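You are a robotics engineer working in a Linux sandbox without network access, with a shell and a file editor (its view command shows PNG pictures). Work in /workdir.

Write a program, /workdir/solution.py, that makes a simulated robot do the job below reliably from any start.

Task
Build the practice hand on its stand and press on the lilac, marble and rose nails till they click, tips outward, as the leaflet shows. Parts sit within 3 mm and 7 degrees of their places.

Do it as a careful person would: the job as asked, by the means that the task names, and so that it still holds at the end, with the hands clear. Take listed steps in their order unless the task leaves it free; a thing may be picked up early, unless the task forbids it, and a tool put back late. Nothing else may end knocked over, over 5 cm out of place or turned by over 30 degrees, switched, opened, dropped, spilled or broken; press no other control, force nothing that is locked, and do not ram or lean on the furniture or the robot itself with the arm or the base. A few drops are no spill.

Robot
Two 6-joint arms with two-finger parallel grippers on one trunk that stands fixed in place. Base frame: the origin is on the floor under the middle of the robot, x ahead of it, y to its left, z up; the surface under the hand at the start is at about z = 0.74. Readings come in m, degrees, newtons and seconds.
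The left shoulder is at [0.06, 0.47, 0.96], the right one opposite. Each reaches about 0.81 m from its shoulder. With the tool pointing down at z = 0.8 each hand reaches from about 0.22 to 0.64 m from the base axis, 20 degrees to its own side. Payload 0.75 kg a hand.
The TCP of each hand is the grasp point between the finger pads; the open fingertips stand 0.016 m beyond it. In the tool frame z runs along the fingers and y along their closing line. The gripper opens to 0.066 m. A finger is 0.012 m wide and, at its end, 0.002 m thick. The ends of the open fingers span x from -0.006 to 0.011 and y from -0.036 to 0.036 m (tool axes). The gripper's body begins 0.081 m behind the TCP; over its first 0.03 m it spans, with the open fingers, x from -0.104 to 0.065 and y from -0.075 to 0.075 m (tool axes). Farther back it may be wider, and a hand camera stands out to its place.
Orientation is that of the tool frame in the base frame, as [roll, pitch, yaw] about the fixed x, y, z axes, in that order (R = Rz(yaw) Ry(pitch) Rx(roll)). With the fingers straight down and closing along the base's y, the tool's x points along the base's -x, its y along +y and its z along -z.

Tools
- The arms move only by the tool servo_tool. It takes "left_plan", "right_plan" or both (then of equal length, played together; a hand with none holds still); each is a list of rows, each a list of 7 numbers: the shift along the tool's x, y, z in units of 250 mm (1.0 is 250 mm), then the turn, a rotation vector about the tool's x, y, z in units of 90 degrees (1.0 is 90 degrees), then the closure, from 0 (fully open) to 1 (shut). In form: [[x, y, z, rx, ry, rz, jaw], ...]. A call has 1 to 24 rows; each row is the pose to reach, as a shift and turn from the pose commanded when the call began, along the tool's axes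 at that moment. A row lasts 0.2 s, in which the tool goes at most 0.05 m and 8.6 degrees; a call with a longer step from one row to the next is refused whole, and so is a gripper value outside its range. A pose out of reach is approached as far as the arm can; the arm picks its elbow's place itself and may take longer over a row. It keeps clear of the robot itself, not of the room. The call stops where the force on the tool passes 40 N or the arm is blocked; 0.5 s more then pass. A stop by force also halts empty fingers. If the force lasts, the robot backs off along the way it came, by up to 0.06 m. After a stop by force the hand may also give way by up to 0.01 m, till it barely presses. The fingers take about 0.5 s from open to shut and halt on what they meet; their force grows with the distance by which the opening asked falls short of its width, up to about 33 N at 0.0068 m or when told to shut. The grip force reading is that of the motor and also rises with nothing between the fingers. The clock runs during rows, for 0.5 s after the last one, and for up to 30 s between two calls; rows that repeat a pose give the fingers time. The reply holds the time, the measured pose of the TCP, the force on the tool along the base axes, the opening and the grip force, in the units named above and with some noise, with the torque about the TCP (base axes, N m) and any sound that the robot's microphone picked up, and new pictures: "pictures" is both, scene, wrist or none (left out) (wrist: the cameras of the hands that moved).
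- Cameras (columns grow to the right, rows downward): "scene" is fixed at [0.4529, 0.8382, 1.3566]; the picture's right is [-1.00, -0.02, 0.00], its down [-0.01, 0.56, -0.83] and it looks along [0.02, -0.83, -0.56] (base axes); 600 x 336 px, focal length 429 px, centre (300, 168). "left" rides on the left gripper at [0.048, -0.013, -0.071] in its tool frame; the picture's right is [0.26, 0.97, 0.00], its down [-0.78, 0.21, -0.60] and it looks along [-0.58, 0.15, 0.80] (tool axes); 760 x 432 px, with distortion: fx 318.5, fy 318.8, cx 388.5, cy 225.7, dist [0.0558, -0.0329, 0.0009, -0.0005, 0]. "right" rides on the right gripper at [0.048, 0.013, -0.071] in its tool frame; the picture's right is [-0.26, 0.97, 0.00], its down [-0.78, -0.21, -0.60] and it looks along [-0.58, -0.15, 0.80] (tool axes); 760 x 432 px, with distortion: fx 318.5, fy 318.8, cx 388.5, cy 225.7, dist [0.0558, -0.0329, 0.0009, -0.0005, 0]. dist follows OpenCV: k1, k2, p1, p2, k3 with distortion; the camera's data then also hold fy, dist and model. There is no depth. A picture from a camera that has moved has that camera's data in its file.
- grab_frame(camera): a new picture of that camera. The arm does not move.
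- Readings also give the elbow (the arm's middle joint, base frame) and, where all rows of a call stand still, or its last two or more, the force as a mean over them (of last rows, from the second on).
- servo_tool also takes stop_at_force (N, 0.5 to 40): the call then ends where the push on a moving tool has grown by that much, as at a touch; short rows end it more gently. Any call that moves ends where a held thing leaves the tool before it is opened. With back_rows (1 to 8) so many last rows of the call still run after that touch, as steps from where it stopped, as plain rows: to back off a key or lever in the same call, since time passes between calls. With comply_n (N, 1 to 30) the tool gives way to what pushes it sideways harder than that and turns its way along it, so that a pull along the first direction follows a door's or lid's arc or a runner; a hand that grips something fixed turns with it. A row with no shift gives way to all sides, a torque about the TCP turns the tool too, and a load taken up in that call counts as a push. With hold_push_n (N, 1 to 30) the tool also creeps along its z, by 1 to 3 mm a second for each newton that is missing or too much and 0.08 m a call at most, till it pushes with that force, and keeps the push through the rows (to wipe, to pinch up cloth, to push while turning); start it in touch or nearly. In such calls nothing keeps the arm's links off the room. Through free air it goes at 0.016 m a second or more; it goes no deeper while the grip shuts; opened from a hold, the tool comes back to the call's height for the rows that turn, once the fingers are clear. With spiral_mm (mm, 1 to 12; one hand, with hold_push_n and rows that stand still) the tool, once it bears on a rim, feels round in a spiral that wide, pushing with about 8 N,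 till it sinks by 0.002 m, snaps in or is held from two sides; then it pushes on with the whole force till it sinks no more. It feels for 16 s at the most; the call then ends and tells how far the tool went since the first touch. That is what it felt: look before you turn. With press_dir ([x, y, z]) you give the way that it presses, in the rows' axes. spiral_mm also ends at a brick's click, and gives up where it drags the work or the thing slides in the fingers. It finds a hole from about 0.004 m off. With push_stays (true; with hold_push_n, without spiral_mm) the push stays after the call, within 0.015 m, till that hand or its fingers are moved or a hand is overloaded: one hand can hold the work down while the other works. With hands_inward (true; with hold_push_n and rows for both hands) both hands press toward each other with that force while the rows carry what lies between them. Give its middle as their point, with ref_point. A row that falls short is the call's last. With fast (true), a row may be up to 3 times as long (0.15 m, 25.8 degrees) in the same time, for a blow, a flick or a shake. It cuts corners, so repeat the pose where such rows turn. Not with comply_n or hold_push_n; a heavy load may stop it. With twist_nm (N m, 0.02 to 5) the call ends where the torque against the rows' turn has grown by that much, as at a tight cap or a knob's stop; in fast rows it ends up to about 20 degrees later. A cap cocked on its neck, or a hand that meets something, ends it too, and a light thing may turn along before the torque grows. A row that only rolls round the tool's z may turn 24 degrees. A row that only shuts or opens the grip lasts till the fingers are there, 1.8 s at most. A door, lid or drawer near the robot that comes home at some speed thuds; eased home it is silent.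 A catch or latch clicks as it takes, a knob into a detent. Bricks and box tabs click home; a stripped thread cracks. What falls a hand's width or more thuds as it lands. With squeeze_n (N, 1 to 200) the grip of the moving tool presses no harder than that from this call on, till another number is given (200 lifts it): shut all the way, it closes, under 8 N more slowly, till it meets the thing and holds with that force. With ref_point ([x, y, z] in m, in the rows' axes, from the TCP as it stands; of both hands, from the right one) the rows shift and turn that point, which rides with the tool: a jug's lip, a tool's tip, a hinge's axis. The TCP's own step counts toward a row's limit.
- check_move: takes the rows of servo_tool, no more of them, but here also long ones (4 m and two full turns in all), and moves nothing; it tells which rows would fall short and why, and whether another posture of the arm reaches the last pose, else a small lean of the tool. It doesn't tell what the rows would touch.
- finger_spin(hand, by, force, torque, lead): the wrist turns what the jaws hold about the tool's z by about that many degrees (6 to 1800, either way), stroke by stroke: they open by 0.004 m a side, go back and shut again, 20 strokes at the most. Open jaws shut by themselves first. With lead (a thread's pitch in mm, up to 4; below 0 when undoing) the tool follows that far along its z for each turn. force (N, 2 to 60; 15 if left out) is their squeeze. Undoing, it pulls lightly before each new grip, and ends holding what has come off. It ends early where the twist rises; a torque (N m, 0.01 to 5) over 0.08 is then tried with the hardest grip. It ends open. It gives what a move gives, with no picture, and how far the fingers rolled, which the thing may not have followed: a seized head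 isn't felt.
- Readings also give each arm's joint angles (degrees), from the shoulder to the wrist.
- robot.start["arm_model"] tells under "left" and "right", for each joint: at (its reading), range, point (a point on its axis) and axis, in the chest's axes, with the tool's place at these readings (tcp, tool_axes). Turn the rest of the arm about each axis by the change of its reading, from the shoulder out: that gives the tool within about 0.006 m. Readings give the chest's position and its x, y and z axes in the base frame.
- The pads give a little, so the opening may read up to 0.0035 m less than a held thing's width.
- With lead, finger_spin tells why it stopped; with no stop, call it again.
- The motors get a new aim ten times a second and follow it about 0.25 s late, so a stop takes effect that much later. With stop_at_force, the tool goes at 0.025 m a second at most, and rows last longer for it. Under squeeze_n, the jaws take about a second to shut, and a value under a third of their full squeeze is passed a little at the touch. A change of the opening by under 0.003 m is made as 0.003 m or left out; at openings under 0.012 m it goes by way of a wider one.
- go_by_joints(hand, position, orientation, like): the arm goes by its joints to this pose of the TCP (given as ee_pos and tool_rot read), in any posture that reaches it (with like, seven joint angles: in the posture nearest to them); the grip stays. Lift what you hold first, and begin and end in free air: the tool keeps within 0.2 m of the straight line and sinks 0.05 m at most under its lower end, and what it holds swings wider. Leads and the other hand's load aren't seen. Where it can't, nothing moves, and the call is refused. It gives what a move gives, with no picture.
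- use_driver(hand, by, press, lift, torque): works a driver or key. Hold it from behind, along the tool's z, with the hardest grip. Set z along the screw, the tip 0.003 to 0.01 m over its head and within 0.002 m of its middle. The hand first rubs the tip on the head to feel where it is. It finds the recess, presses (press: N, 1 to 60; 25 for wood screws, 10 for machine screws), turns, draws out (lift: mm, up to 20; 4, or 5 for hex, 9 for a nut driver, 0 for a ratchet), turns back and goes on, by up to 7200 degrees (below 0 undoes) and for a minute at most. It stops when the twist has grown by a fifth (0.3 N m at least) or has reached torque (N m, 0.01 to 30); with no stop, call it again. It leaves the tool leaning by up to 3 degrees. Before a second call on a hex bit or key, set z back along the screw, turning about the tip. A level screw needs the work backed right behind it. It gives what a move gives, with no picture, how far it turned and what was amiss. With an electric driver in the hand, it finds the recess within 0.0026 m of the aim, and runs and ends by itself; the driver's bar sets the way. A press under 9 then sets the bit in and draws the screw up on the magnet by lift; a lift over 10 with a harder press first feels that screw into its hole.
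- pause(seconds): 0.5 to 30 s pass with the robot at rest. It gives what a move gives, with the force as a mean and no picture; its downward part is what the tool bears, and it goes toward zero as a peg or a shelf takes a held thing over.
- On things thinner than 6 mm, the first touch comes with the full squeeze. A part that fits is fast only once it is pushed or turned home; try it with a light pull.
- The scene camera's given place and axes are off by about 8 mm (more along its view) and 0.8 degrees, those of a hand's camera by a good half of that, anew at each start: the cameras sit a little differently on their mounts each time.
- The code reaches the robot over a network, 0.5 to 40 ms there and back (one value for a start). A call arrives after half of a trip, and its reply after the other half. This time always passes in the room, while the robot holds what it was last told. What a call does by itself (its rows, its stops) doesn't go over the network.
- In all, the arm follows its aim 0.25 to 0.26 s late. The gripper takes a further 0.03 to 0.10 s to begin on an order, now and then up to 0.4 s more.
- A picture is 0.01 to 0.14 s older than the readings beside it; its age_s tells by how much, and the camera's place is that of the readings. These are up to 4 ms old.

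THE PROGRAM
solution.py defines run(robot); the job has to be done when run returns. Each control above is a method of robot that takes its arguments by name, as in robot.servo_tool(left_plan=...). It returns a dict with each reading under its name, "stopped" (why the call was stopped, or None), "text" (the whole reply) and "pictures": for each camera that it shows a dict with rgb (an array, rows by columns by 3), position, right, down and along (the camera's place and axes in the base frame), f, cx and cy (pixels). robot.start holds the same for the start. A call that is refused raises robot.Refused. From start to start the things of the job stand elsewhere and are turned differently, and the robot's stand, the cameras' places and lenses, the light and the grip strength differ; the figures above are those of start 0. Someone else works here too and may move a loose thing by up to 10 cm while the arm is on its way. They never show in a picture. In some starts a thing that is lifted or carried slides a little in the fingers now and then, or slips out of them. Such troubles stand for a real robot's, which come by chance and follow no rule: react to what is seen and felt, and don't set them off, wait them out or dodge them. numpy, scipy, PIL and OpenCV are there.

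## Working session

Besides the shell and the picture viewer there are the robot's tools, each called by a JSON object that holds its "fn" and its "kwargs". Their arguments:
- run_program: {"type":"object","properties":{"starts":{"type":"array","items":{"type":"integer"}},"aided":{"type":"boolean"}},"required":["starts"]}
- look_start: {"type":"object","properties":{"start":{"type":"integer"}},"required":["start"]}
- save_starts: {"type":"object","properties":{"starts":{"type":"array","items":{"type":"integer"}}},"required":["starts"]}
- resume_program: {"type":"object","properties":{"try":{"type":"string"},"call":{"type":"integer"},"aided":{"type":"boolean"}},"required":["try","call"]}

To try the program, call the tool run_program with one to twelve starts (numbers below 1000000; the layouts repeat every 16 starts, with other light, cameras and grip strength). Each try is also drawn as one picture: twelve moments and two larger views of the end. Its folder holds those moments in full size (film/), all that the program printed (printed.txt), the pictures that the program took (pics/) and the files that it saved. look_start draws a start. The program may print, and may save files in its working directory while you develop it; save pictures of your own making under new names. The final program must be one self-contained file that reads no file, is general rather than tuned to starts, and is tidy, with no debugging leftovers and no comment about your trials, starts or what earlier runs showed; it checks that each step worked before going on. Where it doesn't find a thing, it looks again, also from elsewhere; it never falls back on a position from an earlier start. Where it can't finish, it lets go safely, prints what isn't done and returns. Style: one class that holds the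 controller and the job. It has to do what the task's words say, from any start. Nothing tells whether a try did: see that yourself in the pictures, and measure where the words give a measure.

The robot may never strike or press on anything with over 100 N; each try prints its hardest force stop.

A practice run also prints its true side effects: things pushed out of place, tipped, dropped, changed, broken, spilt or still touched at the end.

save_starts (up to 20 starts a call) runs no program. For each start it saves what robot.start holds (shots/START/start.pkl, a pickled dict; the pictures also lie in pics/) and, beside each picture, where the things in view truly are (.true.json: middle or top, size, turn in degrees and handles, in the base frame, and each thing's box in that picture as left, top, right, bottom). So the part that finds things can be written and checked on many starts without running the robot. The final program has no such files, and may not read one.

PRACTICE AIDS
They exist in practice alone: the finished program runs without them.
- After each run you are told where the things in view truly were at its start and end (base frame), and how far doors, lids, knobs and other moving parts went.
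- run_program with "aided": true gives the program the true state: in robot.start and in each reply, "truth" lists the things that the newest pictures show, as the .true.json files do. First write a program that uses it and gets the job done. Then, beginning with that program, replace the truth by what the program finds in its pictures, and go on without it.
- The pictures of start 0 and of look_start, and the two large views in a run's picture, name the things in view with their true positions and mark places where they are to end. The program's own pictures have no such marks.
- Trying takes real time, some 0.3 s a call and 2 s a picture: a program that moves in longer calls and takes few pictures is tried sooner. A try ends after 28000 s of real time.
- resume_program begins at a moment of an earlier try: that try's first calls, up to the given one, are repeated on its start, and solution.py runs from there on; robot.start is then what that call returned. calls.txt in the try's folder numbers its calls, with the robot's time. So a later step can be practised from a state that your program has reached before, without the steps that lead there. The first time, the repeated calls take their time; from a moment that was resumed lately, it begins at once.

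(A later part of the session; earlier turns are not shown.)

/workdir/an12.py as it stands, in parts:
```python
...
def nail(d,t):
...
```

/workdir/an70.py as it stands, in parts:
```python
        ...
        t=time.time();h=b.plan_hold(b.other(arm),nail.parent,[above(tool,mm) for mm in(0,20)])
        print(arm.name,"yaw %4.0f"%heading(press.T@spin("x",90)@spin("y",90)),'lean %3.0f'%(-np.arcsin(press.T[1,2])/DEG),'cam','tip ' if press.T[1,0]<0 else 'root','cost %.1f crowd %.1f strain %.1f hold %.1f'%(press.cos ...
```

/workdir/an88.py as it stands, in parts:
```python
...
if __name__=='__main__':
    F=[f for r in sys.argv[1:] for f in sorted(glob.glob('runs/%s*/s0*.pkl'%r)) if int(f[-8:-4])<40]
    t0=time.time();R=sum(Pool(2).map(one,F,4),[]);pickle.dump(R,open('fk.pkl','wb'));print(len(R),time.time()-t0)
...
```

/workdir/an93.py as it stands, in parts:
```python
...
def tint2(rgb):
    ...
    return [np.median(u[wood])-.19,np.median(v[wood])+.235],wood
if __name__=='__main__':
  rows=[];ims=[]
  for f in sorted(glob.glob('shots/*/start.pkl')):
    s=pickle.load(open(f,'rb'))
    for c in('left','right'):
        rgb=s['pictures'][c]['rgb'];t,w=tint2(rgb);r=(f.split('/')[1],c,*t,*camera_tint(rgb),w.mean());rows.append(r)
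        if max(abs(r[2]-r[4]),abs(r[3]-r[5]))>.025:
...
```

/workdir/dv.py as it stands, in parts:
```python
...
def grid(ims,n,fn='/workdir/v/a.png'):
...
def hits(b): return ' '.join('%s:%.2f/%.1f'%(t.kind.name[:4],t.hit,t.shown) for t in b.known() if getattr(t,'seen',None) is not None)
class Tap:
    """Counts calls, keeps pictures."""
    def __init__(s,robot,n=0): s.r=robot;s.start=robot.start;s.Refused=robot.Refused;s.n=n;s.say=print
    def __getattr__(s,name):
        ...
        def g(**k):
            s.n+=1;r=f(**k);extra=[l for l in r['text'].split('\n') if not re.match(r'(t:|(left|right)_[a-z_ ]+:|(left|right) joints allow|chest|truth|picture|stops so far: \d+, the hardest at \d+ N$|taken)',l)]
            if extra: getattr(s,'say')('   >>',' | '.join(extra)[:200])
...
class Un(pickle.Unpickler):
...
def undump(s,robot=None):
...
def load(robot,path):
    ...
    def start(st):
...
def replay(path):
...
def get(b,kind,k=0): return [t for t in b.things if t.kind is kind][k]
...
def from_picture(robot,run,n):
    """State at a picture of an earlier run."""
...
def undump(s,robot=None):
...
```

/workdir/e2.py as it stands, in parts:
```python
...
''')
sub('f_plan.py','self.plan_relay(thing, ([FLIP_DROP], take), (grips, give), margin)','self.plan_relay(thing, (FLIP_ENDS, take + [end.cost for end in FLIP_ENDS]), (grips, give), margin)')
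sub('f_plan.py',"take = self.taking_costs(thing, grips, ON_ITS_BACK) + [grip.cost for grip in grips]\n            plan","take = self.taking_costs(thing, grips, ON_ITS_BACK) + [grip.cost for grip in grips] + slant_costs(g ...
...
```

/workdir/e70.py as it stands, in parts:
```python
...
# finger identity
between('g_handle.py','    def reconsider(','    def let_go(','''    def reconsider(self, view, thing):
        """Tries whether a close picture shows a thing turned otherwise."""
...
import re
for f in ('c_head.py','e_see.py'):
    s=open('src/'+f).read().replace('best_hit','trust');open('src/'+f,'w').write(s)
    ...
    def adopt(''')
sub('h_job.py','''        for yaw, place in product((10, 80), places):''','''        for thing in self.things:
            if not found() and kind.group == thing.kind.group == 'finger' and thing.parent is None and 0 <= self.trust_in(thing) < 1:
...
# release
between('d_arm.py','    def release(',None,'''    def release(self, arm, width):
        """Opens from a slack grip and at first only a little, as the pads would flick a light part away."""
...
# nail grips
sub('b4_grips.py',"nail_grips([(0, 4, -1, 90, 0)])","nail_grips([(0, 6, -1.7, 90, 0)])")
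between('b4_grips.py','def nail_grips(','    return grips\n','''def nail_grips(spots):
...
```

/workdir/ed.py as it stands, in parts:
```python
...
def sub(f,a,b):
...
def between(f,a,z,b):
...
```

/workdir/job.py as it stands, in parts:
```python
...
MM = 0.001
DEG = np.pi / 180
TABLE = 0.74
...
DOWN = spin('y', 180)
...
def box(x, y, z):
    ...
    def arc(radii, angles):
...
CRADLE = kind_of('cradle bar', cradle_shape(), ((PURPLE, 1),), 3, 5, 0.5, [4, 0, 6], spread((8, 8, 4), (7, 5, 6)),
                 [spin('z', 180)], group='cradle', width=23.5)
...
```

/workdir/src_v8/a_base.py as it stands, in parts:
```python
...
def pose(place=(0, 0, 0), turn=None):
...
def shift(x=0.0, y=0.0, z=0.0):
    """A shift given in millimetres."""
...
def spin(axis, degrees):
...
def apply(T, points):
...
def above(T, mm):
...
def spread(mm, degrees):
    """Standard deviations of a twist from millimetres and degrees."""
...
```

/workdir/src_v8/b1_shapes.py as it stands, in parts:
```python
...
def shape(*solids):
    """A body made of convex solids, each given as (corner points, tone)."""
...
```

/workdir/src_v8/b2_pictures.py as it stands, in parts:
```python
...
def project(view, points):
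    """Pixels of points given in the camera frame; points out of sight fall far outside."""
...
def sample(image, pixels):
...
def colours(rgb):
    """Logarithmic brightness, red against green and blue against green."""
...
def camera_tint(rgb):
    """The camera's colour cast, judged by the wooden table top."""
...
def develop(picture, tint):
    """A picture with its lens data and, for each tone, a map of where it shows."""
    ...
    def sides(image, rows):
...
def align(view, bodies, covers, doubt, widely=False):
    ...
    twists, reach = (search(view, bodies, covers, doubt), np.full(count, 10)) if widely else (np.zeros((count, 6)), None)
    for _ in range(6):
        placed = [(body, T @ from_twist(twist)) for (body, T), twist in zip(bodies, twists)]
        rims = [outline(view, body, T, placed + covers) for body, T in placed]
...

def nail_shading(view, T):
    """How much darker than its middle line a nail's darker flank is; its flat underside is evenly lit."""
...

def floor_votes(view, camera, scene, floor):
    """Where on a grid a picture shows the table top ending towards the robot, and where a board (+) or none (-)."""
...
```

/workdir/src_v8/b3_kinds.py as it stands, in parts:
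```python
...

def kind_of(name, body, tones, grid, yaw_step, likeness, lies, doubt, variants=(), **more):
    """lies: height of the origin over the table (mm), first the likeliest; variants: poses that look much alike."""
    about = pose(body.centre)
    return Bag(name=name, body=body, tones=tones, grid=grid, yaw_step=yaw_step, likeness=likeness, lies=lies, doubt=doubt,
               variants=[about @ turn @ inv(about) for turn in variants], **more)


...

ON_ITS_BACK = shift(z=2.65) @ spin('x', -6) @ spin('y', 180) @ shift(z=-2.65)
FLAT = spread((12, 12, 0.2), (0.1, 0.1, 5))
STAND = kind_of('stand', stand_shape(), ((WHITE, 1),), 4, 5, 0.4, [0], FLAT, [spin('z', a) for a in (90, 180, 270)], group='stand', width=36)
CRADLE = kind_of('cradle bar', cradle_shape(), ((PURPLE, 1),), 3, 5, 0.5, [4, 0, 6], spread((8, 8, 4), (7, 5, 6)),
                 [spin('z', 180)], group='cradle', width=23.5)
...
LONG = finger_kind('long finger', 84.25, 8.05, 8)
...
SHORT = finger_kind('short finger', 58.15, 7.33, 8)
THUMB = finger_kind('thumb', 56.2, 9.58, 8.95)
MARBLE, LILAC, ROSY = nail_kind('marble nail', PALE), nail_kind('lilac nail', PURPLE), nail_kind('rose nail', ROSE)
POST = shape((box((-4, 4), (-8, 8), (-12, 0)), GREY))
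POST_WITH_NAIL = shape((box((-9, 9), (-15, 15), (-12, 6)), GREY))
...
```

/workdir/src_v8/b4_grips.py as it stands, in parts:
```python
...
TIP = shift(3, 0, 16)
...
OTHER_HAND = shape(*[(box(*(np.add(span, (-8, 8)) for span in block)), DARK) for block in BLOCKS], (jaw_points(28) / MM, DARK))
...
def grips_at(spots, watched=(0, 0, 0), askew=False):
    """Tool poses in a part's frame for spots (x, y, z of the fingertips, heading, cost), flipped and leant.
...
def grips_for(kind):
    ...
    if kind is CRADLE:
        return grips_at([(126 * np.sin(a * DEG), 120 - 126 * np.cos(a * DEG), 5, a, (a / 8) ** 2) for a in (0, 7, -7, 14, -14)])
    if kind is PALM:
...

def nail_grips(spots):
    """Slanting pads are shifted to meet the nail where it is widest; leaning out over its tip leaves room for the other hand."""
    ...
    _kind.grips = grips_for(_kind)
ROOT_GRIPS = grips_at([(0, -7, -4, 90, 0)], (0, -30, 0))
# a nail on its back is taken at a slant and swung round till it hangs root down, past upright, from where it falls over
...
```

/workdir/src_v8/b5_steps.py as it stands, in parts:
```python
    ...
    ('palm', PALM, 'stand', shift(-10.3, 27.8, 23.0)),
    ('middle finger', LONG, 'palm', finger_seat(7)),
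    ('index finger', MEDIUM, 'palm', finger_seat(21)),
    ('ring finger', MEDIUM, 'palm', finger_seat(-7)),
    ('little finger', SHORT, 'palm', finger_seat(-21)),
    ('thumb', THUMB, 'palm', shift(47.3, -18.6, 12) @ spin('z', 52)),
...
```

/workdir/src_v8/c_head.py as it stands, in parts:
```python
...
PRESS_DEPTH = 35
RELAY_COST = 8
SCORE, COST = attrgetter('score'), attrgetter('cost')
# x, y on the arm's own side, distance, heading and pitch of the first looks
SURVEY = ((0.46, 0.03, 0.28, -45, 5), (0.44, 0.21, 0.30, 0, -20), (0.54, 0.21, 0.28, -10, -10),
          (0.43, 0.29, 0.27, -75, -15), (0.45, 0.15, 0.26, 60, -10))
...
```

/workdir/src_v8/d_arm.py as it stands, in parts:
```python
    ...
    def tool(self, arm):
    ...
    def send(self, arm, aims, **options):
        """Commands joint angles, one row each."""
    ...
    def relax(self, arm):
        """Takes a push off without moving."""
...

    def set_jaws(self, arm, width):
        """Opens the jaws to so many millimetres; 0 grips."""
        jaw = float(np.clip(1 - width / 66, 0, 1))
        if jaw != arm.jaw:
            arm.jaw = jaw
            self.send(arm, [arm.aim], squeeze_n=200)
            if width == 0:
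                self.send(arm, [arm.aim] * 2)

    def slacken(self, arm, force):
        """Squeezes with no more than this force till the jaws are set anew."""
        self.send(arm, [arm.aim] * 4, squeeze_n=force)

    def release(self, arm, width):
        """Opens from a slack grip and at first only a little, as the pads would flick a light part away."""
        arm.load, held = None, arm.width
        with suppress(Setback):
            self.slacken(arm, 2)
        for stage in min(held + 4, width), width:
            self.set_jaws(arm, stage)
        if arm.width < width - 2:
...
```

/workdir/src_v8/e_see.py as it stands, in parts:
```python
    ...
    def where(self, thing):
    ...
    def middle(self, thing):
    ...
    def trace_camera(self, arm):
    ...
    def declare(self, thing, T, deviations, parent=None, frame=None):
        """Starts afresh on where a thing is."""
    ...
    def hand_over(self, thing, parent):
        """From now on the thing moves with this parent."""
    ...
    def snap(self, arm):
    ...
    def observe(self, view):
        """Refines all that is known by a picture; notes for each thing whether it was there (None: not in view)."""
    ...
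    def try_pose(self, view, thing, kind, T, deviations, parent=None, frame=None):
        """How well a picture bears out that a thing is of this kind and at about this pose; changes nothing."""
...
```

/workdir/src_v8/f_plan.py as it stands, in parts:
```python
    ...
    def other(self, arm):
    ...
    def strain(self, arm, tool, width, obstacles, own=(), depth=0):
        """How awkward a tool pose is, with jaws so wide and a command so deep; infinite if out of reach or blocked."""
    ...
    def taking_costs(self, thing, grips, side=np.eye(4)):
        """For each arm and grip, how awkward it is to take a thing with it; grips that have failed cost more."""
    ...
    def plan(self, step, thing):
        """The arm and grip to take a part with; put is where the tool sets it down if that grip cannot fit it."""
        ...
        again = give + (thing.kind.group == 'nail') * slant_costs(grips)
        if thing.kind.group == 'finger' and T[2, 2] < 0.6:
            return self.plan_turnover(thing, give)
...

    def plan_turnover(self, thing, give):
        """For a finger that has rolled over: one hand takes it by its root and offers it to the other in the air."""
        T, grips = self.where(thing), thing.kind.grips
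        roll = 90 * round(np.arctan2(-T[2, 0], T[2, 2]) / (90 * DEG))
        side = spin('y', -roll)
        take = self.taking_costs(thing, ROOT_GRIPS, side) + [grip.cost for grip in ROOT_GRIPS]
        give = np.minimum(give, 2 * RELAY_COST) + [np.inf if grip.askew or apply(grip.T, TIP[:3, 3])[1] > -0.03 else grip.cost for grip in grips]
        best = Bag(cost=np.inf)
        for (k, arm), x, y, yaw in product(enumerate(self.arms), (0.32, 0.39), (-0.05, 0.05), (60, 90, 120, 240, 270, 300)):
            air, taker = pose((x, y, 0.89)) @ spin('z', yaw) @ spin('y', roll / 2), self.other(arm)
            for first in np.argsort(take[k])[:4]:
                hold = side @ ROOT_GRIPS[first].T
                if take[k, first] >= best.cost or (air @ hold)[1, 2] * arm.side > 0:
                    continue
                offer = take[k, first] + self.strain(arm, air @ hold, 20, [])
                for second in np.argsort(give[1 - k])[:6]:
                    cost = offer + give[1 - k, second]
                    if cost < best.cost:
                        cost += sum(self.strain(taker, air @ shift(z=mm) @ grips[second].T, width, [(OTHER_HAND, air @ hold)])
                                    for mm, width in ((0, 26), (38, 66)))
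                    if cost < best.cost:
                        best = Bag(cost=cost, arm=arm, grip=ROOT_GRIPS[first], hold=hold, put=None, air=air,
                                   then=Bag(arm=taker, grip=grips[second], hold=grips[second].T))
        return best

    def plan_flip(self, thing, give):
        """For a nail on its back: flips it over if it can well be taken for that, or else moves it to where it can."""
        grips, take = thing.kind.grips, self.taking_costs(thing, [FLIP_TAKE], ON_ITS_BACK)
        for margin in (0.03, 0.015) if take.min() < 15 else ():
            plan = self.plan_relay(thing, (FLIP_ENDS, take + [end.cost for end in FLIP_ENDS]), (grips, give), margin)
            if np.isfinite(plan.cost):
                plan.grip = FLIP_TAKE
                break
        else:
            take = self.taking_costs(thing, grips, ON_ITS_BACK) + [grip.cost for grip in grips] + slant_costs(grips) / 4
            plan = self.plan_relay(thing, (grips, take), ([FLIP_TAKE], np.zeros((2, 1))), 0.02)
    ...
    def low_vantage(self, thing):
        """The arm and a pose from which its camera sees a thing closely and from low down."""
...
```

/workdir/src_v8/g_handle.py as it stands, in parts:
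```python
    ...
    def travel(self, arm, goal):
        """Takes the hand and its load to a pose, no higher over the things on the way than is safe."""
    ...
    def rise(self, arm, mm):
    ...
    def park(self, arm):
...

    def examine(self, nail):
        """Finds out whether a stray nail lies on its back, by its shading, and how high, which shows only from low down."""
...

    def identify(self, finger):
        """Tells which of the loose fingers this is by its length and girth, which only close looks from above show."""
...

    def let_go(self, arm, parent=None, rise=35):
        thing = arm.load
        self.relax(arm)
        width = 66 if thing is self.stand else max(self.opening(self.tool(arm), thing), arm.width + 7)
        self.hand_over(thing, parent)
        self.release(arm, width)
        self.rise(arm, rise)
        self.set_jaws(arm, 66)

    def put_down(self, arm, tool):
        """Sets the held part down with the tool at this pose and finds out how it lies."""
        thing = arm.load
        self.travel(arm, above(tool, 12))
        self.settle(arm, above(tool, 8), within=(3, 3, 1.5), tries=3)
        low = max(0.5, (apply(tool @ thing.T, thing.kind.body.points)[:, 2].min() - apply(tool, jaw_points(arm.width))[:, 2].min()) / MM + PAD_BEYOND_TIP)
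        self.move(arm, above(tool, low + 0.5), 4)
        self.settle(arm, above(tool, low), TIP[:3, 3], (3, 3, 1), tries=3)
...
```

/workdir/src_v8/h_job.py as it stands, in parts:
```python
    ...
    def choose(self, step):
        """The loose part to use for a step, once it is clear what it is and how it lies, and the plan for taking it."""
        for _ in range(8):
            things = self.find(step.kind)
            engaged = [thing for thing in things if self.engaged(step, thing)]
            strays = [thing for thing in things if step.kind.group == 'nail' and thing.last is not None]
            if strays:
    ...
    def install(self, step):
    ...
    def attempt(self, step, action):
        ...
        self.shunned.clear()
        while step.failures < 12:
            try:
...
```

```bash
cd /workdir && python3 - <<'E'
from ed import *
between('b2_pictures.py','def camera_tint(','def develop(','''def camera_tint(rgb):
    """The camera's colour cast, judged by the wooden table top, which is the yellowest thing in sight."""
    light, u, v = colours(rgb)
    lit = (light > min(4.3, np.median(light))) & (rgb.max(2) < 245)
    wood = lit & (v < np.percentile(v[lit], 8) + 0.09)
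    return np.median(u[wood]) - 0.19, np.median(v[wood]) + 0.235


''')
E
./build.sh; cat > an95.py <<'E'
from an93 import *
rows=[];P={}
for f in sorted(glob.glob('shots/*/start.pkl')):
    s=pickle.load(open(f,'rb'))
    for c in('left','right'):
        rgb=s['pictures'][c]['rgb'];t=camera_tint(rgb);w=tint2(rgb)[1];light,u,v=colours(rgb);g=rgb.astype(np.float32).mean(2)
        grad=np.hypot(cv2.Sobel(g,-1,1,0),cv2.Sobel(g,-1,0,1));gb=cv2.GaussianBlur(g,(0,0),3);gradb=np.hypot(cv2.Sobel(gb,-1,1,0),cv2.Sobel(gb,-1,0,1))
        sharp=np.percentile(grad,99.7)/np.percentile(gradb,99.7);noise=np.median(np.abs(g-cv2.GaussianBlur(g,(0,0),1.5))[w])
        k=f.split('/')[1]+c[0];P[k]=rgb;rows.append((k,*t,np.percentile(light,70),(rgb.max(2)>245).mean(),sharp,noise,np.percentile(light,10),max(abs(np.subtract(t,tint2(rgb)[0])))))
R=np.array([r[1:] for r in rows]);np.set_printoptions(precision=3);print(len(R));print(np.percentile(R,[0,1,5,50,95,99,100],axis=0));ims=[];done=set()
for col,sg,n in((0,1,2),(0,-1,2),(1,1,2),(1,-1,2),(2,1,3),(3,-1,3),(4,1,2),(5,-1,2),(6,-1,2)):
    for i in [i for i in np.argsort(sg*R[:,col]) if i not in done][:n]:
        done.add(i);k=rows[i][0];print(k,R[i]);im=cv2.resize(P[k],None,fx=.4,fy=.4,interpolation=cv2.INTER_AREA);cv2.putText(im,k,(3,12),0,.45,(255,0,0),1);ims.append(im)
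grid(ims,4)
E
python3 an95.py
```

```text
256
[[-0.233 -0.118  4.793  0.     2.253  0.466  3.153  0.   ]
 [-0.131 -0.098  4.831  0.     2.389  0.502  3.259  0.   ]
 [-0.082 -0.077  4.907  0.     2.474  0.568  3.352  0.   ]
 [-0.027  0.003  5.11   0.005  3.077  0.94   3.624  0.   ]
 [ 0.03   0.087  5.335  0.184  3.776  1.551  3.85   0.   ]
 [ 0.076  0.105  5.392  0.304  3.899  1.748  3.938  0.   ]
 [ 0.201  0.143  5.456  0.388  4.022  1.892  3.957  0.   ]]
96r [-0.233  0.088  5.069  0.007  2.765  0.807  3.767  0.   ]
2031l [-0.15   0.087  5.122  0.     3.023  1.244  3.45   0.   ]
2072l [ 0.201 -0.097  5.07   0.076  3.003  0.673  3.468  0.   ]
2059r [ 0.097 -0.117  4.793  0.     2.707  0.603  3.508  0.   ]
1008r [ 0.054 -0.118  5.     0.015  3.125  0.884  3.674  0.   ]
2011r [-0.004 -0.1    4.871  0.     2.884  0.952  3.516  0.   ]
1000l [-0.113  0.143  5.15   0.001  3.322  0.76   3.411  0.   ]
2012l [-0.1    0.116  5.033  0.     3.498  1.648  3.367  0.   ]
52r [-0.03   0.017  4.797  0.     2.865  0.492  3.472  0.   ]
2026r [ 0.003 -0.026  4.814  0.     2.767  0.497  3.491  0.   ]
2056r [ 0.008 -0.056  4.845  0.     3.225  0.73   3.553  0.   ]
2051l [-0.02   0.006  5.456  0.388  4.022  1.892  3.826  0.   ]
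48l [ 0.029 -0.066  5.372  0.311  2.958  1.135  3.8    0.   ]
3l [0.007 0.032 5.398 0.308 3.054 1.747 3.792 0.   ]
10r [ 0.032 -0.063  5.038  0.048  2.253  1.032  3.742  0.   ]
2058r [ 0.    -0.062  4.927  0.     2.349  0.812  3.573  0.   ]
58l [-0.074 -0.017  5.313  0.107  3.143  1.778  3.671  0.   ]
11l [-0.059  0.101  5.205  0.001  3.337  1.748  3.546  0.   ]
2066r [-0.049  0.006  5.346  0.145  3.741  1.275  3.957  0.   ]
2010r [-0.053 -0.043  5.188  0.147  3.552  1.102  3.955  0.   ]
```

View /workdir/v/a.png

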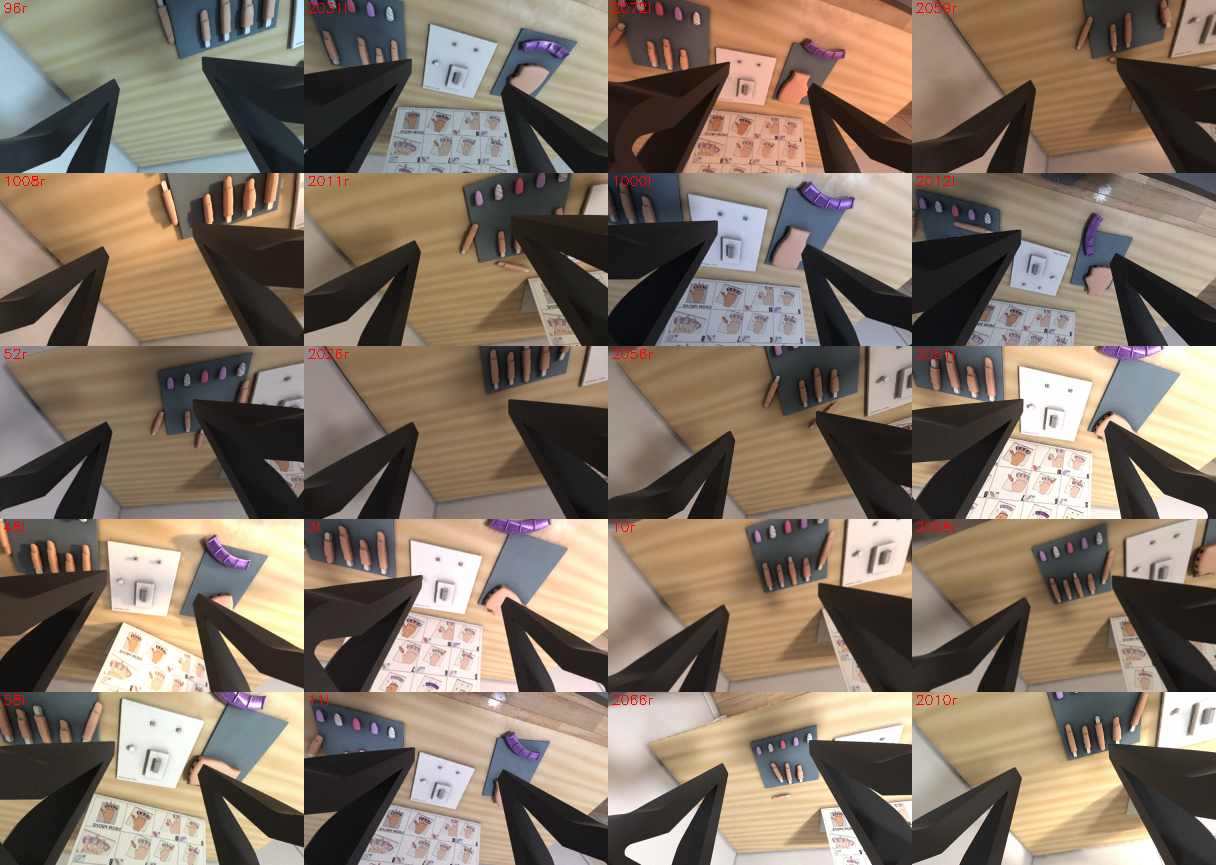

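```bash
cd /workdir && cat > an96.py <<'E'
from dv import *
from multiprocessing import Pool
OVER=pose(CRADLE.body.centre)@spin('y',180)@inv(pose(CRADLE.body.centre))
def contrast(view,T):
    patch=box((-2,0,2),(-2,0,2),(0,))
    spots=np.array([[(side*x,y,0.9) for x,y in((30,-2),(20,-4),(40,0.5))] for side in(1,-1)]).reshape(-1,1,3)
    light=np.log(sample(view.rgb,project(view,apply(T,(spots+patch)*MM))).mean(2)+8).reshape(2,3,-1)
    return np.median(light[:,1:],2).min(1)-np.percentile(light[:,0],60,axis=1)
def one(f):
    try: b,v=replay(f)
    except Exception: return []
    t=b.things[1]
    if v.arm.load or not v.truth or t.T is None or t.parent is not None: return []
    b.observe(v);cam=b.trace_camera(v.arm)[0]
    x=[x for x in v.truth if 'cradle' in x['name']]
    if t.T is None or not x or not t.seen or t.shown<.85 or norm(b.middle(t)-cam[:3,3])>.27: return []
    return [(f[5:16],int(f[-8:-4]),x[0]['tilt'],norm(b.middle(t)-cam[:3,3])*1e3,contrast(v,inv(cam)@b.where(t)@OVER))]
if __name__=='__main__':
    F=[f for r in('053','066','067') for f in sorted(glob.glob('runs/%s*/s0*.pkl'%r)) if 28<int(f[-8:-4])<52 or '067_start97' in f]
    R=sum(Pool(2).map(one,F,4),[]);np.set_printoptions(precision=2)
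    for up in(True,False):
        a=np.array([r[4] for r in R if (r[2]<90)==up]);print(up,len(a),np.percentile(a.min(1),[0,10,50,90,100]),np.percentile(a.max(1),[0,10,50,90,100]))
    for r in R:
        if r[2]>90: print(r[:2],'%.0f'%r[3],r[4])
E
time python3 an96.py
```

```text
True 30 [-0.52 -0.34 -0.19  0.04  0.1 ] [-0.24 -0.15  0.09  0.47  0.59]
False 6 [-0.13  0.03  0.22  1.21  1.3 ] [0.83 0.89 1.1  1.59 1.81]
('067_start97', 50) 178 [1.21 0.2 ]
('067_start97', 187) 178 [0.83 0.19]
('067_start97', 421) 250 [1.11 1.36]
('067_start97', 441) 177 [0.98 0.25]
('067_start97', 443) 128 [ 0.96 -0.13]
('067_start97', 714) 178 [1.3  1.81]
real	0m39.319s
user	1m12.552s
sys	0m1.390s
```

```bash
cd /workdir && cat > an97.py <<'E'
from an96 import *
def rect(f):
    r=one(f)
    if not r: return []
    b,v=replay(f);b.observe(v);T=inv(b.trace_camera(v.arm)[0])@b.where(b.things[1])@OVER
    g=np.stack(np.broadcast_arrays(np.arange(-70,70,.5)[None],np.arange(-20,24,.5)[:,None],.9),-1)*MM
    im=np.clip(sample(v.rgb,project(v,apply(T,g))),0,255).astype(np.uint8).copy();cv2.putText(im,'%s %d %d %s'%(r[0][0][-2:],r[0][1],r[0][2],r[0][4].round(1)),(3,84),0,.4,(255,255,0),1);return [(r[0][2],im)]
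if __name__=='__main__':
    F=[f for r in('053','066','067') for f in sorted(glob.glob('runs/%s*/s0*.pkl'%r)) if 28<int(f[-8:-4])<52 or '067_start97' in f]
    R=sorted(sum(Pool(2).map(rect,F,4),[]),key=lambda r:r[0]);grid([r[1] for r in R],4)
E
python3 an97.py
```

```text
(no output)
```

View /workdir/v/a.png

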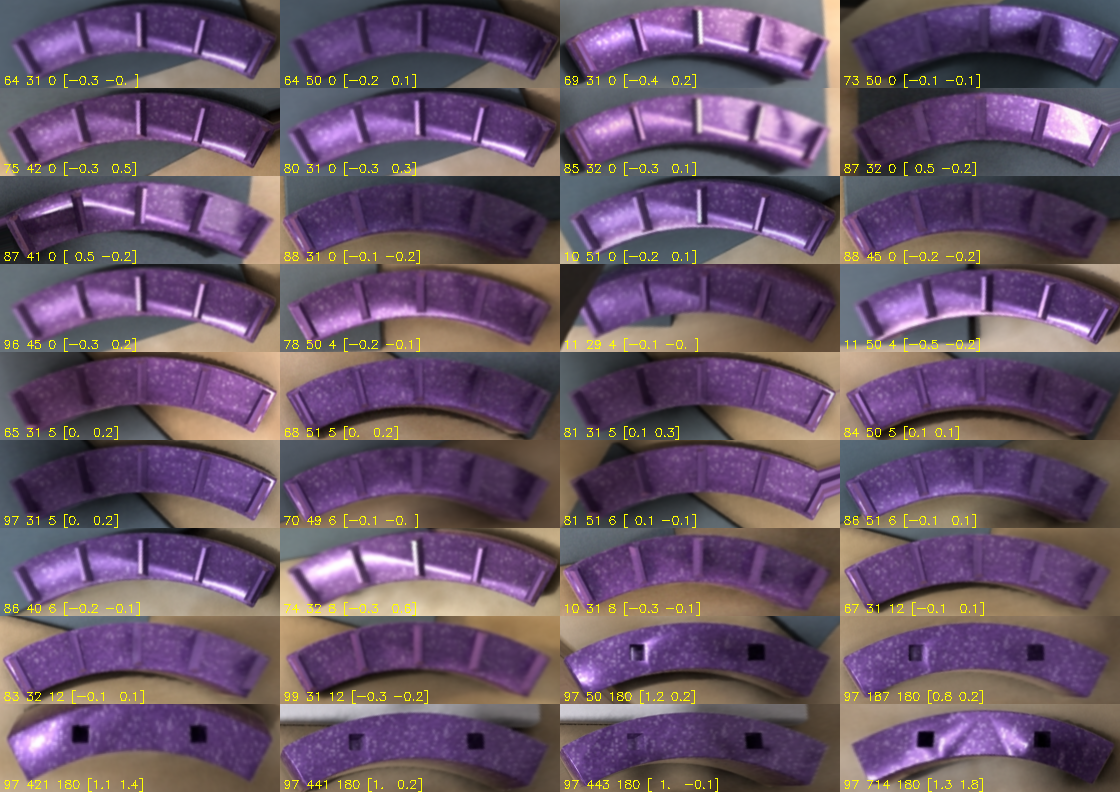

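```bash
cd /workdir && python3 - <<'E'
s=open('an96.py').read();i=s.index('def contrast');j=s.index('def one')
s=s[:i]+'''def contrast(view,T):
    spots=np.array([[(side*x,y,0.9) for x,y in((30,-2),(21,-3.5),(39,0.5),(28,6),(32,-10))] for side in(1,-1)]).reshape(-1,1,3)
    light=np.median(np.log(sample(view.rgb,project(view,apply(T,(spots+box((-2,0,2),(-1.5,0,1.5),(0,)))*MM))).mean(2)+8),1).reshape(2,-1)
    return light[:,1:].min(1)-light[:,0]
'''+s[j:];open('an96.py','w').write(s)
E
python3 an96.py
```

```text
True 30 [-0.62 -0.5  -0.24 -0.03  0.03] [-0.55 -0.28 -0.04  0.12  0.17]
False 6 [-0.25 -0.    0.32  1.24  1.35] [0.89 0.98 1.22 1.6  1.83]
('067_start97', 50) 178 [1.3  0.32]
('067_start97', 187) 178 [0.89 0.25]
('067_start97', 421) 250 [1.13 1.38]
('067_start97', 441) 177 [1.14 0.32]
('067_start97', 443) 128 [ 1.08 -0.25]
('067_start97', 714) 178 [1.35 1.83]
```

```bash
cd /workdir && cat > e71.py <<'E'
from ed import *
between('b2_pictures.py','def nail_shading(','def floor_votes(','''def lightness(view, T, points):
    """Logarithmic brightness at a grid of points (mm) of a body at T in the camera frame."""
    return np.log(sample(view.rgb, project(view, apply(T, points * MM))) + 8).mean(2)


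def shows_nail_underside(view, T):
    """A nail's flat underside is evenly lit, while its arched top has a flank that is darker than its middle line."""
    y = np.linspace(-6, 10, 40)
    x = np.outer((0, 0.3, -0.3, 0.85, -0.85), np.interp(y, (-6, 1, 10), (6.2, 7.3, 7.25)))
    light = np.percentile(lightness(view, T, np.stack(np.broadcast_arrays(x, y, 0), -1)), 90, axis=1)
    return light[:3].max() - light[3:].min() < 0.045


def shows_cradle_underside(view, T):
    """The cradle bar's underside has peg holes, which are darker than all around them."""
    patch = box((-2, 0, 2), (-1.5, 0, 1.5), (20 if inv(T)[2, 3] > 0 else 0.9,))
    spots = np.array([(side * x, y, 0) for side in (1, -1) for x, y in ((30, -2), (21, -3.5), (39, 0.5), (28, 6), (32, -10))])
    light = np.median(lightness(view, T, spots[:, None] + patch), 1).reshape(2, -1)
    return np.max(light[:, 1:].min(1) - light[:, 0]) > 0.45


''')
sub('b3_kinds.py','''    """lies: height of the origin over the table (mm), first the likeliest; variants: poses that look much alike."""
    about = pose(body.centre)
    return Bag(name=name, body=body, tones=tones, grid=grid, yaw_step=yaw_step, likeness=likeness, lies=lies, doubt=doubt,
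               variants=[about @ turn @ inv(about) for turn in variants], **more)
''','''    """lies: height of the origin over the table (mm), first the likeliest; variants: turns that look much alike."""
    return Bag(name=name, body=body, tones=tones, grid=grid, yaw_step=yaw_step, likeness=likeness, lies=lies, doubt=doubt,
               variants=[turned(body, turn) for turn in variants], **more)
''')
sub('b3_kinds.py','def kind_of(','''def turned(body, turn):
    """A turn about the middle of a body."""
    return pose(body.centre) @ turn @ pose(-body.centre)


def kind_of(''')
sub('b3_kinds.py',"ON_ITS_BACK = shift(z=2.65) @ spin('x', -6) @ spin('y', 180) @ shift(z=-2.65)\n","")
sub('b3_kinds.py',"POST = shape(","ON_ITS_BACK = turned(ROSY.body, spin('x', -6) @ DOWN)\nPOST = shape(")
between('g_handle.py','    def examine(','    def identify(','''    def examine(self, thing):
        """Finds out whether a stray nail or cradle bar has come to lie on its back."""
        is_nail = thing.kind.group == 'nail'
        shows_underside = shows_nail_underside if is_nail else shows_cradle_underside
        upside_down = False
        for yaw in (0, 70, -50):
            view = self.inspect(self.middle(thing), 0.17 if is_nail else 0.2, yaw)
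            if thing.T is None:
                return
            if view and thing.seen:
                upside_down |= shows_underside(view, inv(self.trace_camera(view.arm)[0]) @ self.where(thing))
        if upside_down != (thing.T[2, 2] < 0):
            self.declare(thing, thing.T @ (ON_ITS_BACK if is_nail else turned(thing.kind.body, DOWN)), thing.kind.doubt / 2)
        if is_nail:
            self.find_height(thing, ON_ITS_BACK if upside_down else np.eye(4))
        if thing.T is not None:
            thing.last = None

    def find_height(self, nail, side):
        """Finds out how high a stray nail lies, which shows only from low down."""
        T, spot, play = nail.T, self.low_vantage(nail), spread((2, 2, 1.5), (1, 1, 4))
        if np.isfinite(spot.cost) and T[2, 3] < TABLE + 0.03:
            self.park(self.other(spot.arm))
            self.set_jaws(spot.arm, 66)
            self.travel(spot.arm, spot.tool)
            view, flat = self.snap(spot.arm), pose([*T[:2, 3], TABLE]) @ spin('z', np.arctan2(-T[0, 1], T[1, 1]) / DEG) @ side
            best = max((self.try_pose(view, nail, nail.kind, above(flat, height), play) for height in range(-2, 23, 4)), key=SCORE)
            if best.score > 0.5:
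                self.declare(nail, best.T, play)
                self.observe(view)

''')
sub('h_job.py',"if step.kind.group == 'nail' and thing.last is not None]","if step.kind.group in ('nail', 'cradle') and thing.last is not None]")
sub('h_job.py',"for _ in range(8):\n            things","for _ in range(6):\n            things")
# turnover
sub('f_plan.py',"if thing.kind.group == 'finger' and T[2, 2] < 0.6:","if thing.kind.group in END_GRIPS and T[2, 2] < 0.6:")
between('f_plan.py','    def plan_turnover(','    def plan_flip(','''    def plan_turnover(self, thing, give):
        """For a part that has rolled over: one hand takes it by its end and offers it to the other in the air."""
        T, grips, ends = self.where(thing), thing.kind.grips, END_GRIPS[thing.kind.group]
        side = turned(thing.kind.body, spin('y', -90 * round(np.arctan2(-T[2, 0], T[2, 2]) / (90 * DEG))))
        take = self.taking_costs(thing, ends, side) + [end.cost for end in ends]
        give = np.minimum(give, 2 * RELAY_COST) + [np.inf if grip.askew else grip.cost for grip in grips]
        firsts, seconds = np.array([side @ end.T @ TIP for end in ends]), np.array([grip.T @ TIP for grip in grips])
        angles = np.arccos(np.clip(firsts[:, :3, 2] @ seconds[:, :3, 2].T, -1, 1)) / DEG
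        apart = (cdist(firsts[:, :3, 3], seconds[:, :3, 3]) > 0.023) & (np.abs(angles - 110) < 55)
        bounds = take[:, :, None] + give[::-1, None] + np.where(apart, ((angles - 90) / 12) ** 2, np.inf)
        best = Bag(cost=np.inf)
        for k, i, j in zip(*np.unravel_index(np.argsort(bounds, None)[:600], bounds.shape)):
            if bounds[k, i, j] >= best.cost - 1:
                break
            arm, taker, hold = self.arms[k], self.arms[1 - k], side @ ends[i].T
            for air in self.meeting_poses(arm, firsts[i], seconds[j]):
                cost = bounds[k, i, j]
                for mm, width in (0, thing.kind.width + 9), (38, 66):
                    if cost < best.cost:
                        cost += self.strain(taker, air @ shift(z=mm) @ grips[j].T, width, [(OTHER_HAND, air @ hold)])
                if cost < best.cost:
                    cost += self.strain(arm, air @ hold, thing.kind.width, [])
                if cost < best.cost:
                    best = Bag(cost=cost, arm=arm, grip=ends[i], hold=hold, put=None, air=air,
                               then=Bag(arm=taker, grip=grips[j], hold=grips[j].T))
        return best

    def meeting_poses(self, arm, first, second):
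        """Poses of a part at which this arm's fingertips and the other's, given in its frame, come to it from their own sides."""
        a, b = first[:3, 2], second[:3, 2]
        y, z = (b - a) * arm.side / norm(b - a), -(a + b) / norm(a + b)
        between = inv(pose((first + second)[:3, 3] / 2, np.c_[np.cross(y, z), y, z]))
        return [pose((x, y, 0.89)) @ spin('z', yaw) @ between for x, y, yaw in product((0.32, 0.39), (-0.05, 0.05), (0, 30, -30))]

''')
sub('b4_grips.py',"ROOT_GRIPS = grips_at([(0, -7, -4, 90, 0)], (0, -30, 0))","END_GRIPS = {'finger': grips_at([(0, -7, -4, 90, 0)], (0, -30, 0)), 'cradle': cradle_grips((21, -21, 14, -14), 21)}")
sub('b4_grips.py',"        return grips_at([(126 * np.sin(a * DEG), 120 - 126 * np.cos(a * DEG), 5, a, (a / 8) ** 2) for a in (0, 7, -7, 14, -14)])","        return cradle_grips((0, 7, -7, 14, -14), 0)")
sub('b4_grips.py',"def nail_grips(",'''def cradle_grips(angles, best):
    """Grips across the cradle bar at angles along its arc."""
    return grips_at([(126 * np.sin(a * DEG), 120 - 126 * np.cos(a * DEG), 5, a, ((abs(a) - best) / 8) ** 2) for a in angles])


def nail_grips(''')
# release
between('d_arm.py','    def set_jaws(','    def slacken(','''    def set_jaws(self, arm, width):
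        """Opens the jaws to so many millimetres; 0 grips."""
        jaw = float(np.clip(1 - width / 66, 0, 1))
        if jaw != arm.jaw:
            arm.jaw = jaw
            self.send(arm, [arm.aim], squeeze_n=200)
            if width == 0 or arm.width < min(width, 66) - 4:
                self.send(arm, [arm.aim] * 2)
            if 10 < arm.width < min(width, 66) - 4:
                # jaws that are wedged between things would lift them
                self.set_jaws(arm, arm.width - 4)

''')
between('d_arm.py','    def release(',None,'''    def release(self, arm, width):
        """Opens from a slack grip, as the pads would flick a light part away from a hard one."""
        arm.load = None
        with suppress(Setback):
            self.slacken(arm, 2)
        self.set_jaws(arm, width)
''')
between('g_handle.py','    def let_go(','    def put_down(','''    def let_go(self, arm, parent=None, rise=35):
        thing = arm.load
        self.relax(arm)
        width = 66 if thing is self.stand else max(self.opening(self.tool(arm), thing), arm.width + 7)
        self.hand_over(thing, parent)
        if thing.kind.group == 'nail':
            # the pads guide it as it falls
            self.release(arm, arm.width + 4)
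            self.set_jaws(arm, width)
        else:
            # around a finger, wider jaws could wedge between the cradle bar's dividers
            self.release(arm, thing.kind.width + 4.2 if thing.kind.group == 'finger' else width)
        self.rise(arm, rise)
        self.set_jaws(arm, 66)

''')
sub('h_job.py',"while step.failures < 12:","while step.failures < 12 and self.reply['t'] < PATIENCE:")
sub('c_head.py',"RELAY_COST = 8\n","RELAY_COST = 8\n# seconds after which no further try is begun\nPATIENCE = 6000\n")
E
python3 e71.py && ./build.sh && python3 - <<'E'
s=open('/workdir/dv.py').read()
s=s.replace("s.n+=1;r=f(**k);","s.n+=1\n            if s.n>s.limit: raise SystemExit('call limit')\n            r=f(**k);").replace("class Tap:\n","class Tap:\n    limit=1400\n")
open('/workdir/dv.py','w').write(s)
E
cat > t71.py <<'E'
from dv import *
def show(b,t,st):
    t0=time.time();p=b.plan(st,t);print(t.kind.name,'cost %.1f'%p.cost,'%.1fs'%(time.time()-t0),end=' ')
    if np.isfinite(p.cost):
        print(p.arm.name,'tips',(p.hold@TIP)[:3,3]*1e3,(p.then.hold@TIP)[:3,3]*1e3,'z',(b.where(t)@p.hold)[:3,2].round(2),(p.air@p.hold)[:3,2].round(2),(p.air@p.then.hold)[:3,2].round(2),'air',p.air[:3,3]*1e3)
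np.set_printoptions(precision=2)
for n in(50,187,421):
    b,v=replay('runs/067_start97/s%04d.pkl'%n);b.observe(v);t=b.things[1];print(shows_cradle_underside(v,inv(b.trace_camera(v.arm)[0])@b.where(t)))
    t.T=t.T@turned(CRADLE.body,DOWN);print(shows_cradle_underside(v,inv(b.trace_camera(v.arm)[0])@b.where(t)));show(b,t,b.steps['cradle bar'])
for run in('067_start84','067_start107'):
  b=undump(pickle.load(open('runs/%s/middle_finger.ck'%run,'rb'))[1])
  for kind,name in((LONG,'middle finger'),(SHORT,'little finger'),(THUMB,'thumb')):
    t=get(b,kind);T=t.T
    for roll in(90,-90,180): t.T=T@turned(kind.body,spin('y',roll));print(roll,end=' ');show(b,t,b.steps[name])
    t.T=T
E
python3 t71.py
```

```text
True
True
cradle bar cost 12.9 1.4s left tips [45.15  2.37 12.69] [ 0.   -6.    7.65] z [-0.21  0.63 -0.75] [-0.   -0.82 -0.58] [-0.    0.82 -0.58] air [314.88 -40.66 867.57]
True
True
cradle bar cost 15.2 1.5s left tips [-45.15   2.37  13.87] [ 0.   -6.    8.21] z [-0.09  0.39 -0.92] [ 0.   -0.85 -0.52] [ 0.    0.85 -0.52] air [314.21 -42.77 913.43]
True
True
cradle bar cost 15.1 1.4s left tips [-45.15   2.37  13.87] [ 0.   -6.    8.21] z [-0.07  0.38 -0.92] [ 0.   -0.85 -0.52] [ 0.    0.85 -0.52] air [314.21 -42.77 913.43]
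90 long finger cost 29.6 11.1s right tips [ 2.88 -7.    0.26] [  0.   -31.    -1.97] z [ 0.28 -0.   -0.96] [ 0.33  0.58 -0.75] [-0.33 -0.58 -0.75] air [373.69  56.73 882.76]
-90 long finger cost 29.0 10.9s right tips [-2.88 -7.    0.26] [  0.   -31.    -1.97] z [ 0.28 -0.   -0.96] [ 0.    0.67 -0.75] [ 0.   -0.67 -0.75] air [407.49 -52.32 882.76]
180 long finger cost 12.0 2.1s right tips [ 0.   -7.    1.31] [  0.   -31.    -1.35] z [ 0.64 -0.01 -0.76] [ 0.    0.81 -0.59] [-0.   -0.81 -0.59] air [320.   -48.65 871.05]
90 short finger cost 11.1 3.7s right tips [ 4.26 -7.    0.26] [  0.   -31.    -1.97] z [-0.01 -0.   -1.  ] [ 0.    0.71 -0.71] [-0.   -0.71 -0.71] air [372.3  -56.42 886.59]
-90 short finger cost 9.7 3.0s right tips [-4.26 -7.    0.26] [  0.   -31.    -1.97] z [-0.01 -0.   -1.  ] [-0.    0.71 -0.71] [ 0.   -0.71 -0.71] air [337.7   43.58 886.59]
180 short finger cost 13.0 1.1s right tips [ 0.   -7.    1.87] [  0.   -31.    -1.35] z [ 0.52 -0.01 -0.85] [-0.    0.85 -0.53] [-0.   -0.85 -0.53] air [320.   -50.26 871.  ]
90 thumb cost 35.2 8.0s right tips [ 3.56 -7.    0.26] [  0.   -31.    -0.28] z [ 0.13  0.   -0.99] [ 0.    0.67 -0.74] [ 0.   -0.67 -0.74] air [307.17 -59.88 879.91]
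-90 thumb cost 33.8 7.0s right tips [-3.56 -7.    0.26] [  0.   -31.     0.53] z [ 0.13  0.   -0.99] [-0.    0.69 -0.73] [-0.   -0.69 -0.73] air [337.28 -55.25 883.83]
180 thumb cost 24.9 0.6s right tips [-0.   -7.    1.87] [  0.   -31.    -0.79] z [ 0.52 -0.   -0.85] [ 0.    0.81 -0.59] [ 0.   -0.81 -0.59] air [320.   -51.87 871.08]
90 long finger cost 22.2 9.6s left tips [ 3.56 -7.    0.26] [  0.   -40.    -1.35] z [ 0.14  0.01 -0.99] [ 0.   -0.68 -0.73] [-0.    0.68 -0.73] air [340.29 -42.3  880.79]
-90 long finger cost 24.1 9.3s left tips [-3.56 -7.    0.26] [  0.   -40.    -1.35] z [ 0.14  0.01 -0.99] [-0.34 -0.59 -0.73] [ 0.34  0.59 -0.73] air [376.28  66.81 880.79]
180 long finger cost 15.2 2.7s left tips [-0.   -7.    1.87] [  0.   -31.    -1.35] z [ 0.53  0.02 -0.85] [ 0.   -0.85 -0.53] [ 0.    0.85 -0.53] air [320.    50.26 871.  ]
90 short finger cost 30.7 4.5s left tips [ 3.56 -7.    0.26] [  0.   -31.    -2.62] z [-0.13  0.05 -0.99] [ 0.   -0.72 -0.69] [ 0.    0.72 -0.69] air [408.18 -44.09 890.22]
-90 short finger cost 31.0 4.9s left tips [-3.56 -7.    0.26] [  0.   -31.    -2.62] z [-0.13  0.05 -0.99] [ 0.   -0.72 -0.69] [-0.    0.72 -0.69] air [371.82  55.91 890.22]
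180 short finger cost 27.9 1.4s left tips [ 0.   -7.    2.49] [  0.   -31.    -0.28] z [ 0.38 -0.16 -0.91] [-0.   -0.81 -0.59] [-0.    0.81 -0.59] air [390.   -44.97 871.64]
90 thumb cost inf 1.6s -90 thumb cost inf 1.7s 180 thumb cost 30.1 1.0s right tips [ 0.   -7.    1.87] [  0.   -31.    -0.79] z [ 0.37  0.38 -0.85] [ 0.    0.81 -0.59] [ 0.   -0.81 -0.59] air [390.   -51.87 871.08]
```

```bash
cd /workdir && sed -i 's/for mm, width in (0, thing.kind.width + 9), (38, 66):/for mm, width in (0, thing.kind.width + 6), (38, 66):/' src/f_plan.py && ./build.sh && python3 t71.py | tail -2 | cut -c1-200; cat > solution.py <<'E'
import sys; sys.path.insert(0,'/workdir')
from dv import *
def run(robot):
    b=from_picture(robot,'067_start97',46);Tap.limit=260
    st=b.steps['cradle bar'];b.attempt(st,lambda:b.install(st))
    for a in b.arms: b.withdraw(a)
E
```

```text
180 short finger cost 27.9 1.6s left tips [ 0.   -7.    2.49] [  0.   -31.    -0.28] z [ 0.38 -0.16 -0.91] [-0.   -0.81 -0.59] [-0.    0.81 -0.59] air [390.   -44.97 871.64]
90 thumb cost inf 1.8s -90 thumb cost inf 1.7s 180 thumb cost 30.1 1.0s right tips [ 0.   -7.    1.87] [  0.   -31.    -0.79] z [ 0.37  0.38 -0.85] [ 0.    0.81 -0.59] [ 0.   -0.81 -0.59] air [390.   
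```

{"fn": "resume_program", "kwargs": {"try": "067_start97", "call": 46, "aided": true}}

```text
start 97: the program ran to its end; ended at 275 s after 79 calls; force stops 0; side effects: none; picture: runs/072_start97/film.png
truly, at the start (base frame, m): hand stand middle [0.483, 0.049, 0.759], turned -92.0 degrees; purple cradle bar middle [0.336, 0.3, 0.755], turned -45.0 degrees; practice palm middle [0.515, 0.258, 0.758], turned -154.0 degrees; long practice finger middle [0.585, -0.119, 0.748], turned 170.0 degrees; practice thumb middle [0.496, -0.13, 0.755], turned -90.0 degrees; medium practice finger middle [0.487, -0.17, 0.754], turned -90.0 degrees; short practice finger middle [0.495, -0.21, 0.754], turned -90.0 degrees; medium practice finger middle [0.47, -0.302, 0.748], turned 121.0 degrees; marble nail middle [0.372, -0.09, 0.76], turned -90.0 degrees; lilac nail middle [0.372, -0.13, 0.76], turned -90.0 degrees; rose nail middle [0.372, -0.17, 0.76], turned -90.0 degrees; marble nail middle [0.372, -0.21, 0.76], turned -90.0 degrees; lilac nail middle [0.372, -0.25, 0.76], turned -90.0 degrees; finger board middle [0.445, -0.17, 0.749], turned -90.0 degrees; palm board middle [0.46, 0.275, 0.743], turned -90.0 degrees; leaflet middle [0.765, 0.123, 0.873], turned -78.0 degrees
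truly, at the end (base frame, m): hand stand middle [0.482, 0.048, 0.759], turned -91.0 degrees; purple cradle bar middle [0.417, 0.06, 0.76], turned -91.0 degrees; practice palm middle [0.515, 0.258, 0.758], turned -154.0 degrees; long practice finger middle [0.585, -0.119, 0.748], turned 170.0 degrees; practice thumb middle [0.496, -0.13, 0.755], turned -90.0 degrees; medium practice finger middle [0.487, -0.17, 0.754], turned -90.0 degrees; short practice finger middle [0.495, -0.21, 0.754], turned -90.0 degrees; medium practice finger middle [0.47, -0.302, 0.748], turned 121.0 degrees; marble nail middle [0.372, -0.09, 0.76], turned -90.0 degrees; lilac nail middle [0.372, -0.13, 0.76], turned -90.0 degrees; rose nail middle [0.372, -0.17, 0.76], turned -90.0 degrees; marble nail middle [0.372, -0.21, 0.76], turned -90.0 degrees; lilac nail middle [0.372, -0.25, 0.76], turned -90.0 degrees; palm board middle [0.46, 0.275, 0.743], turned -90.0 degrees; finger board middle [0.445, -0.17, 0.749], turned -90.0 degrees
```

```bash
cd /workdir; python3 lg.py 068 0 999 mid | cut -c1-140
```

```text
(no output)
```

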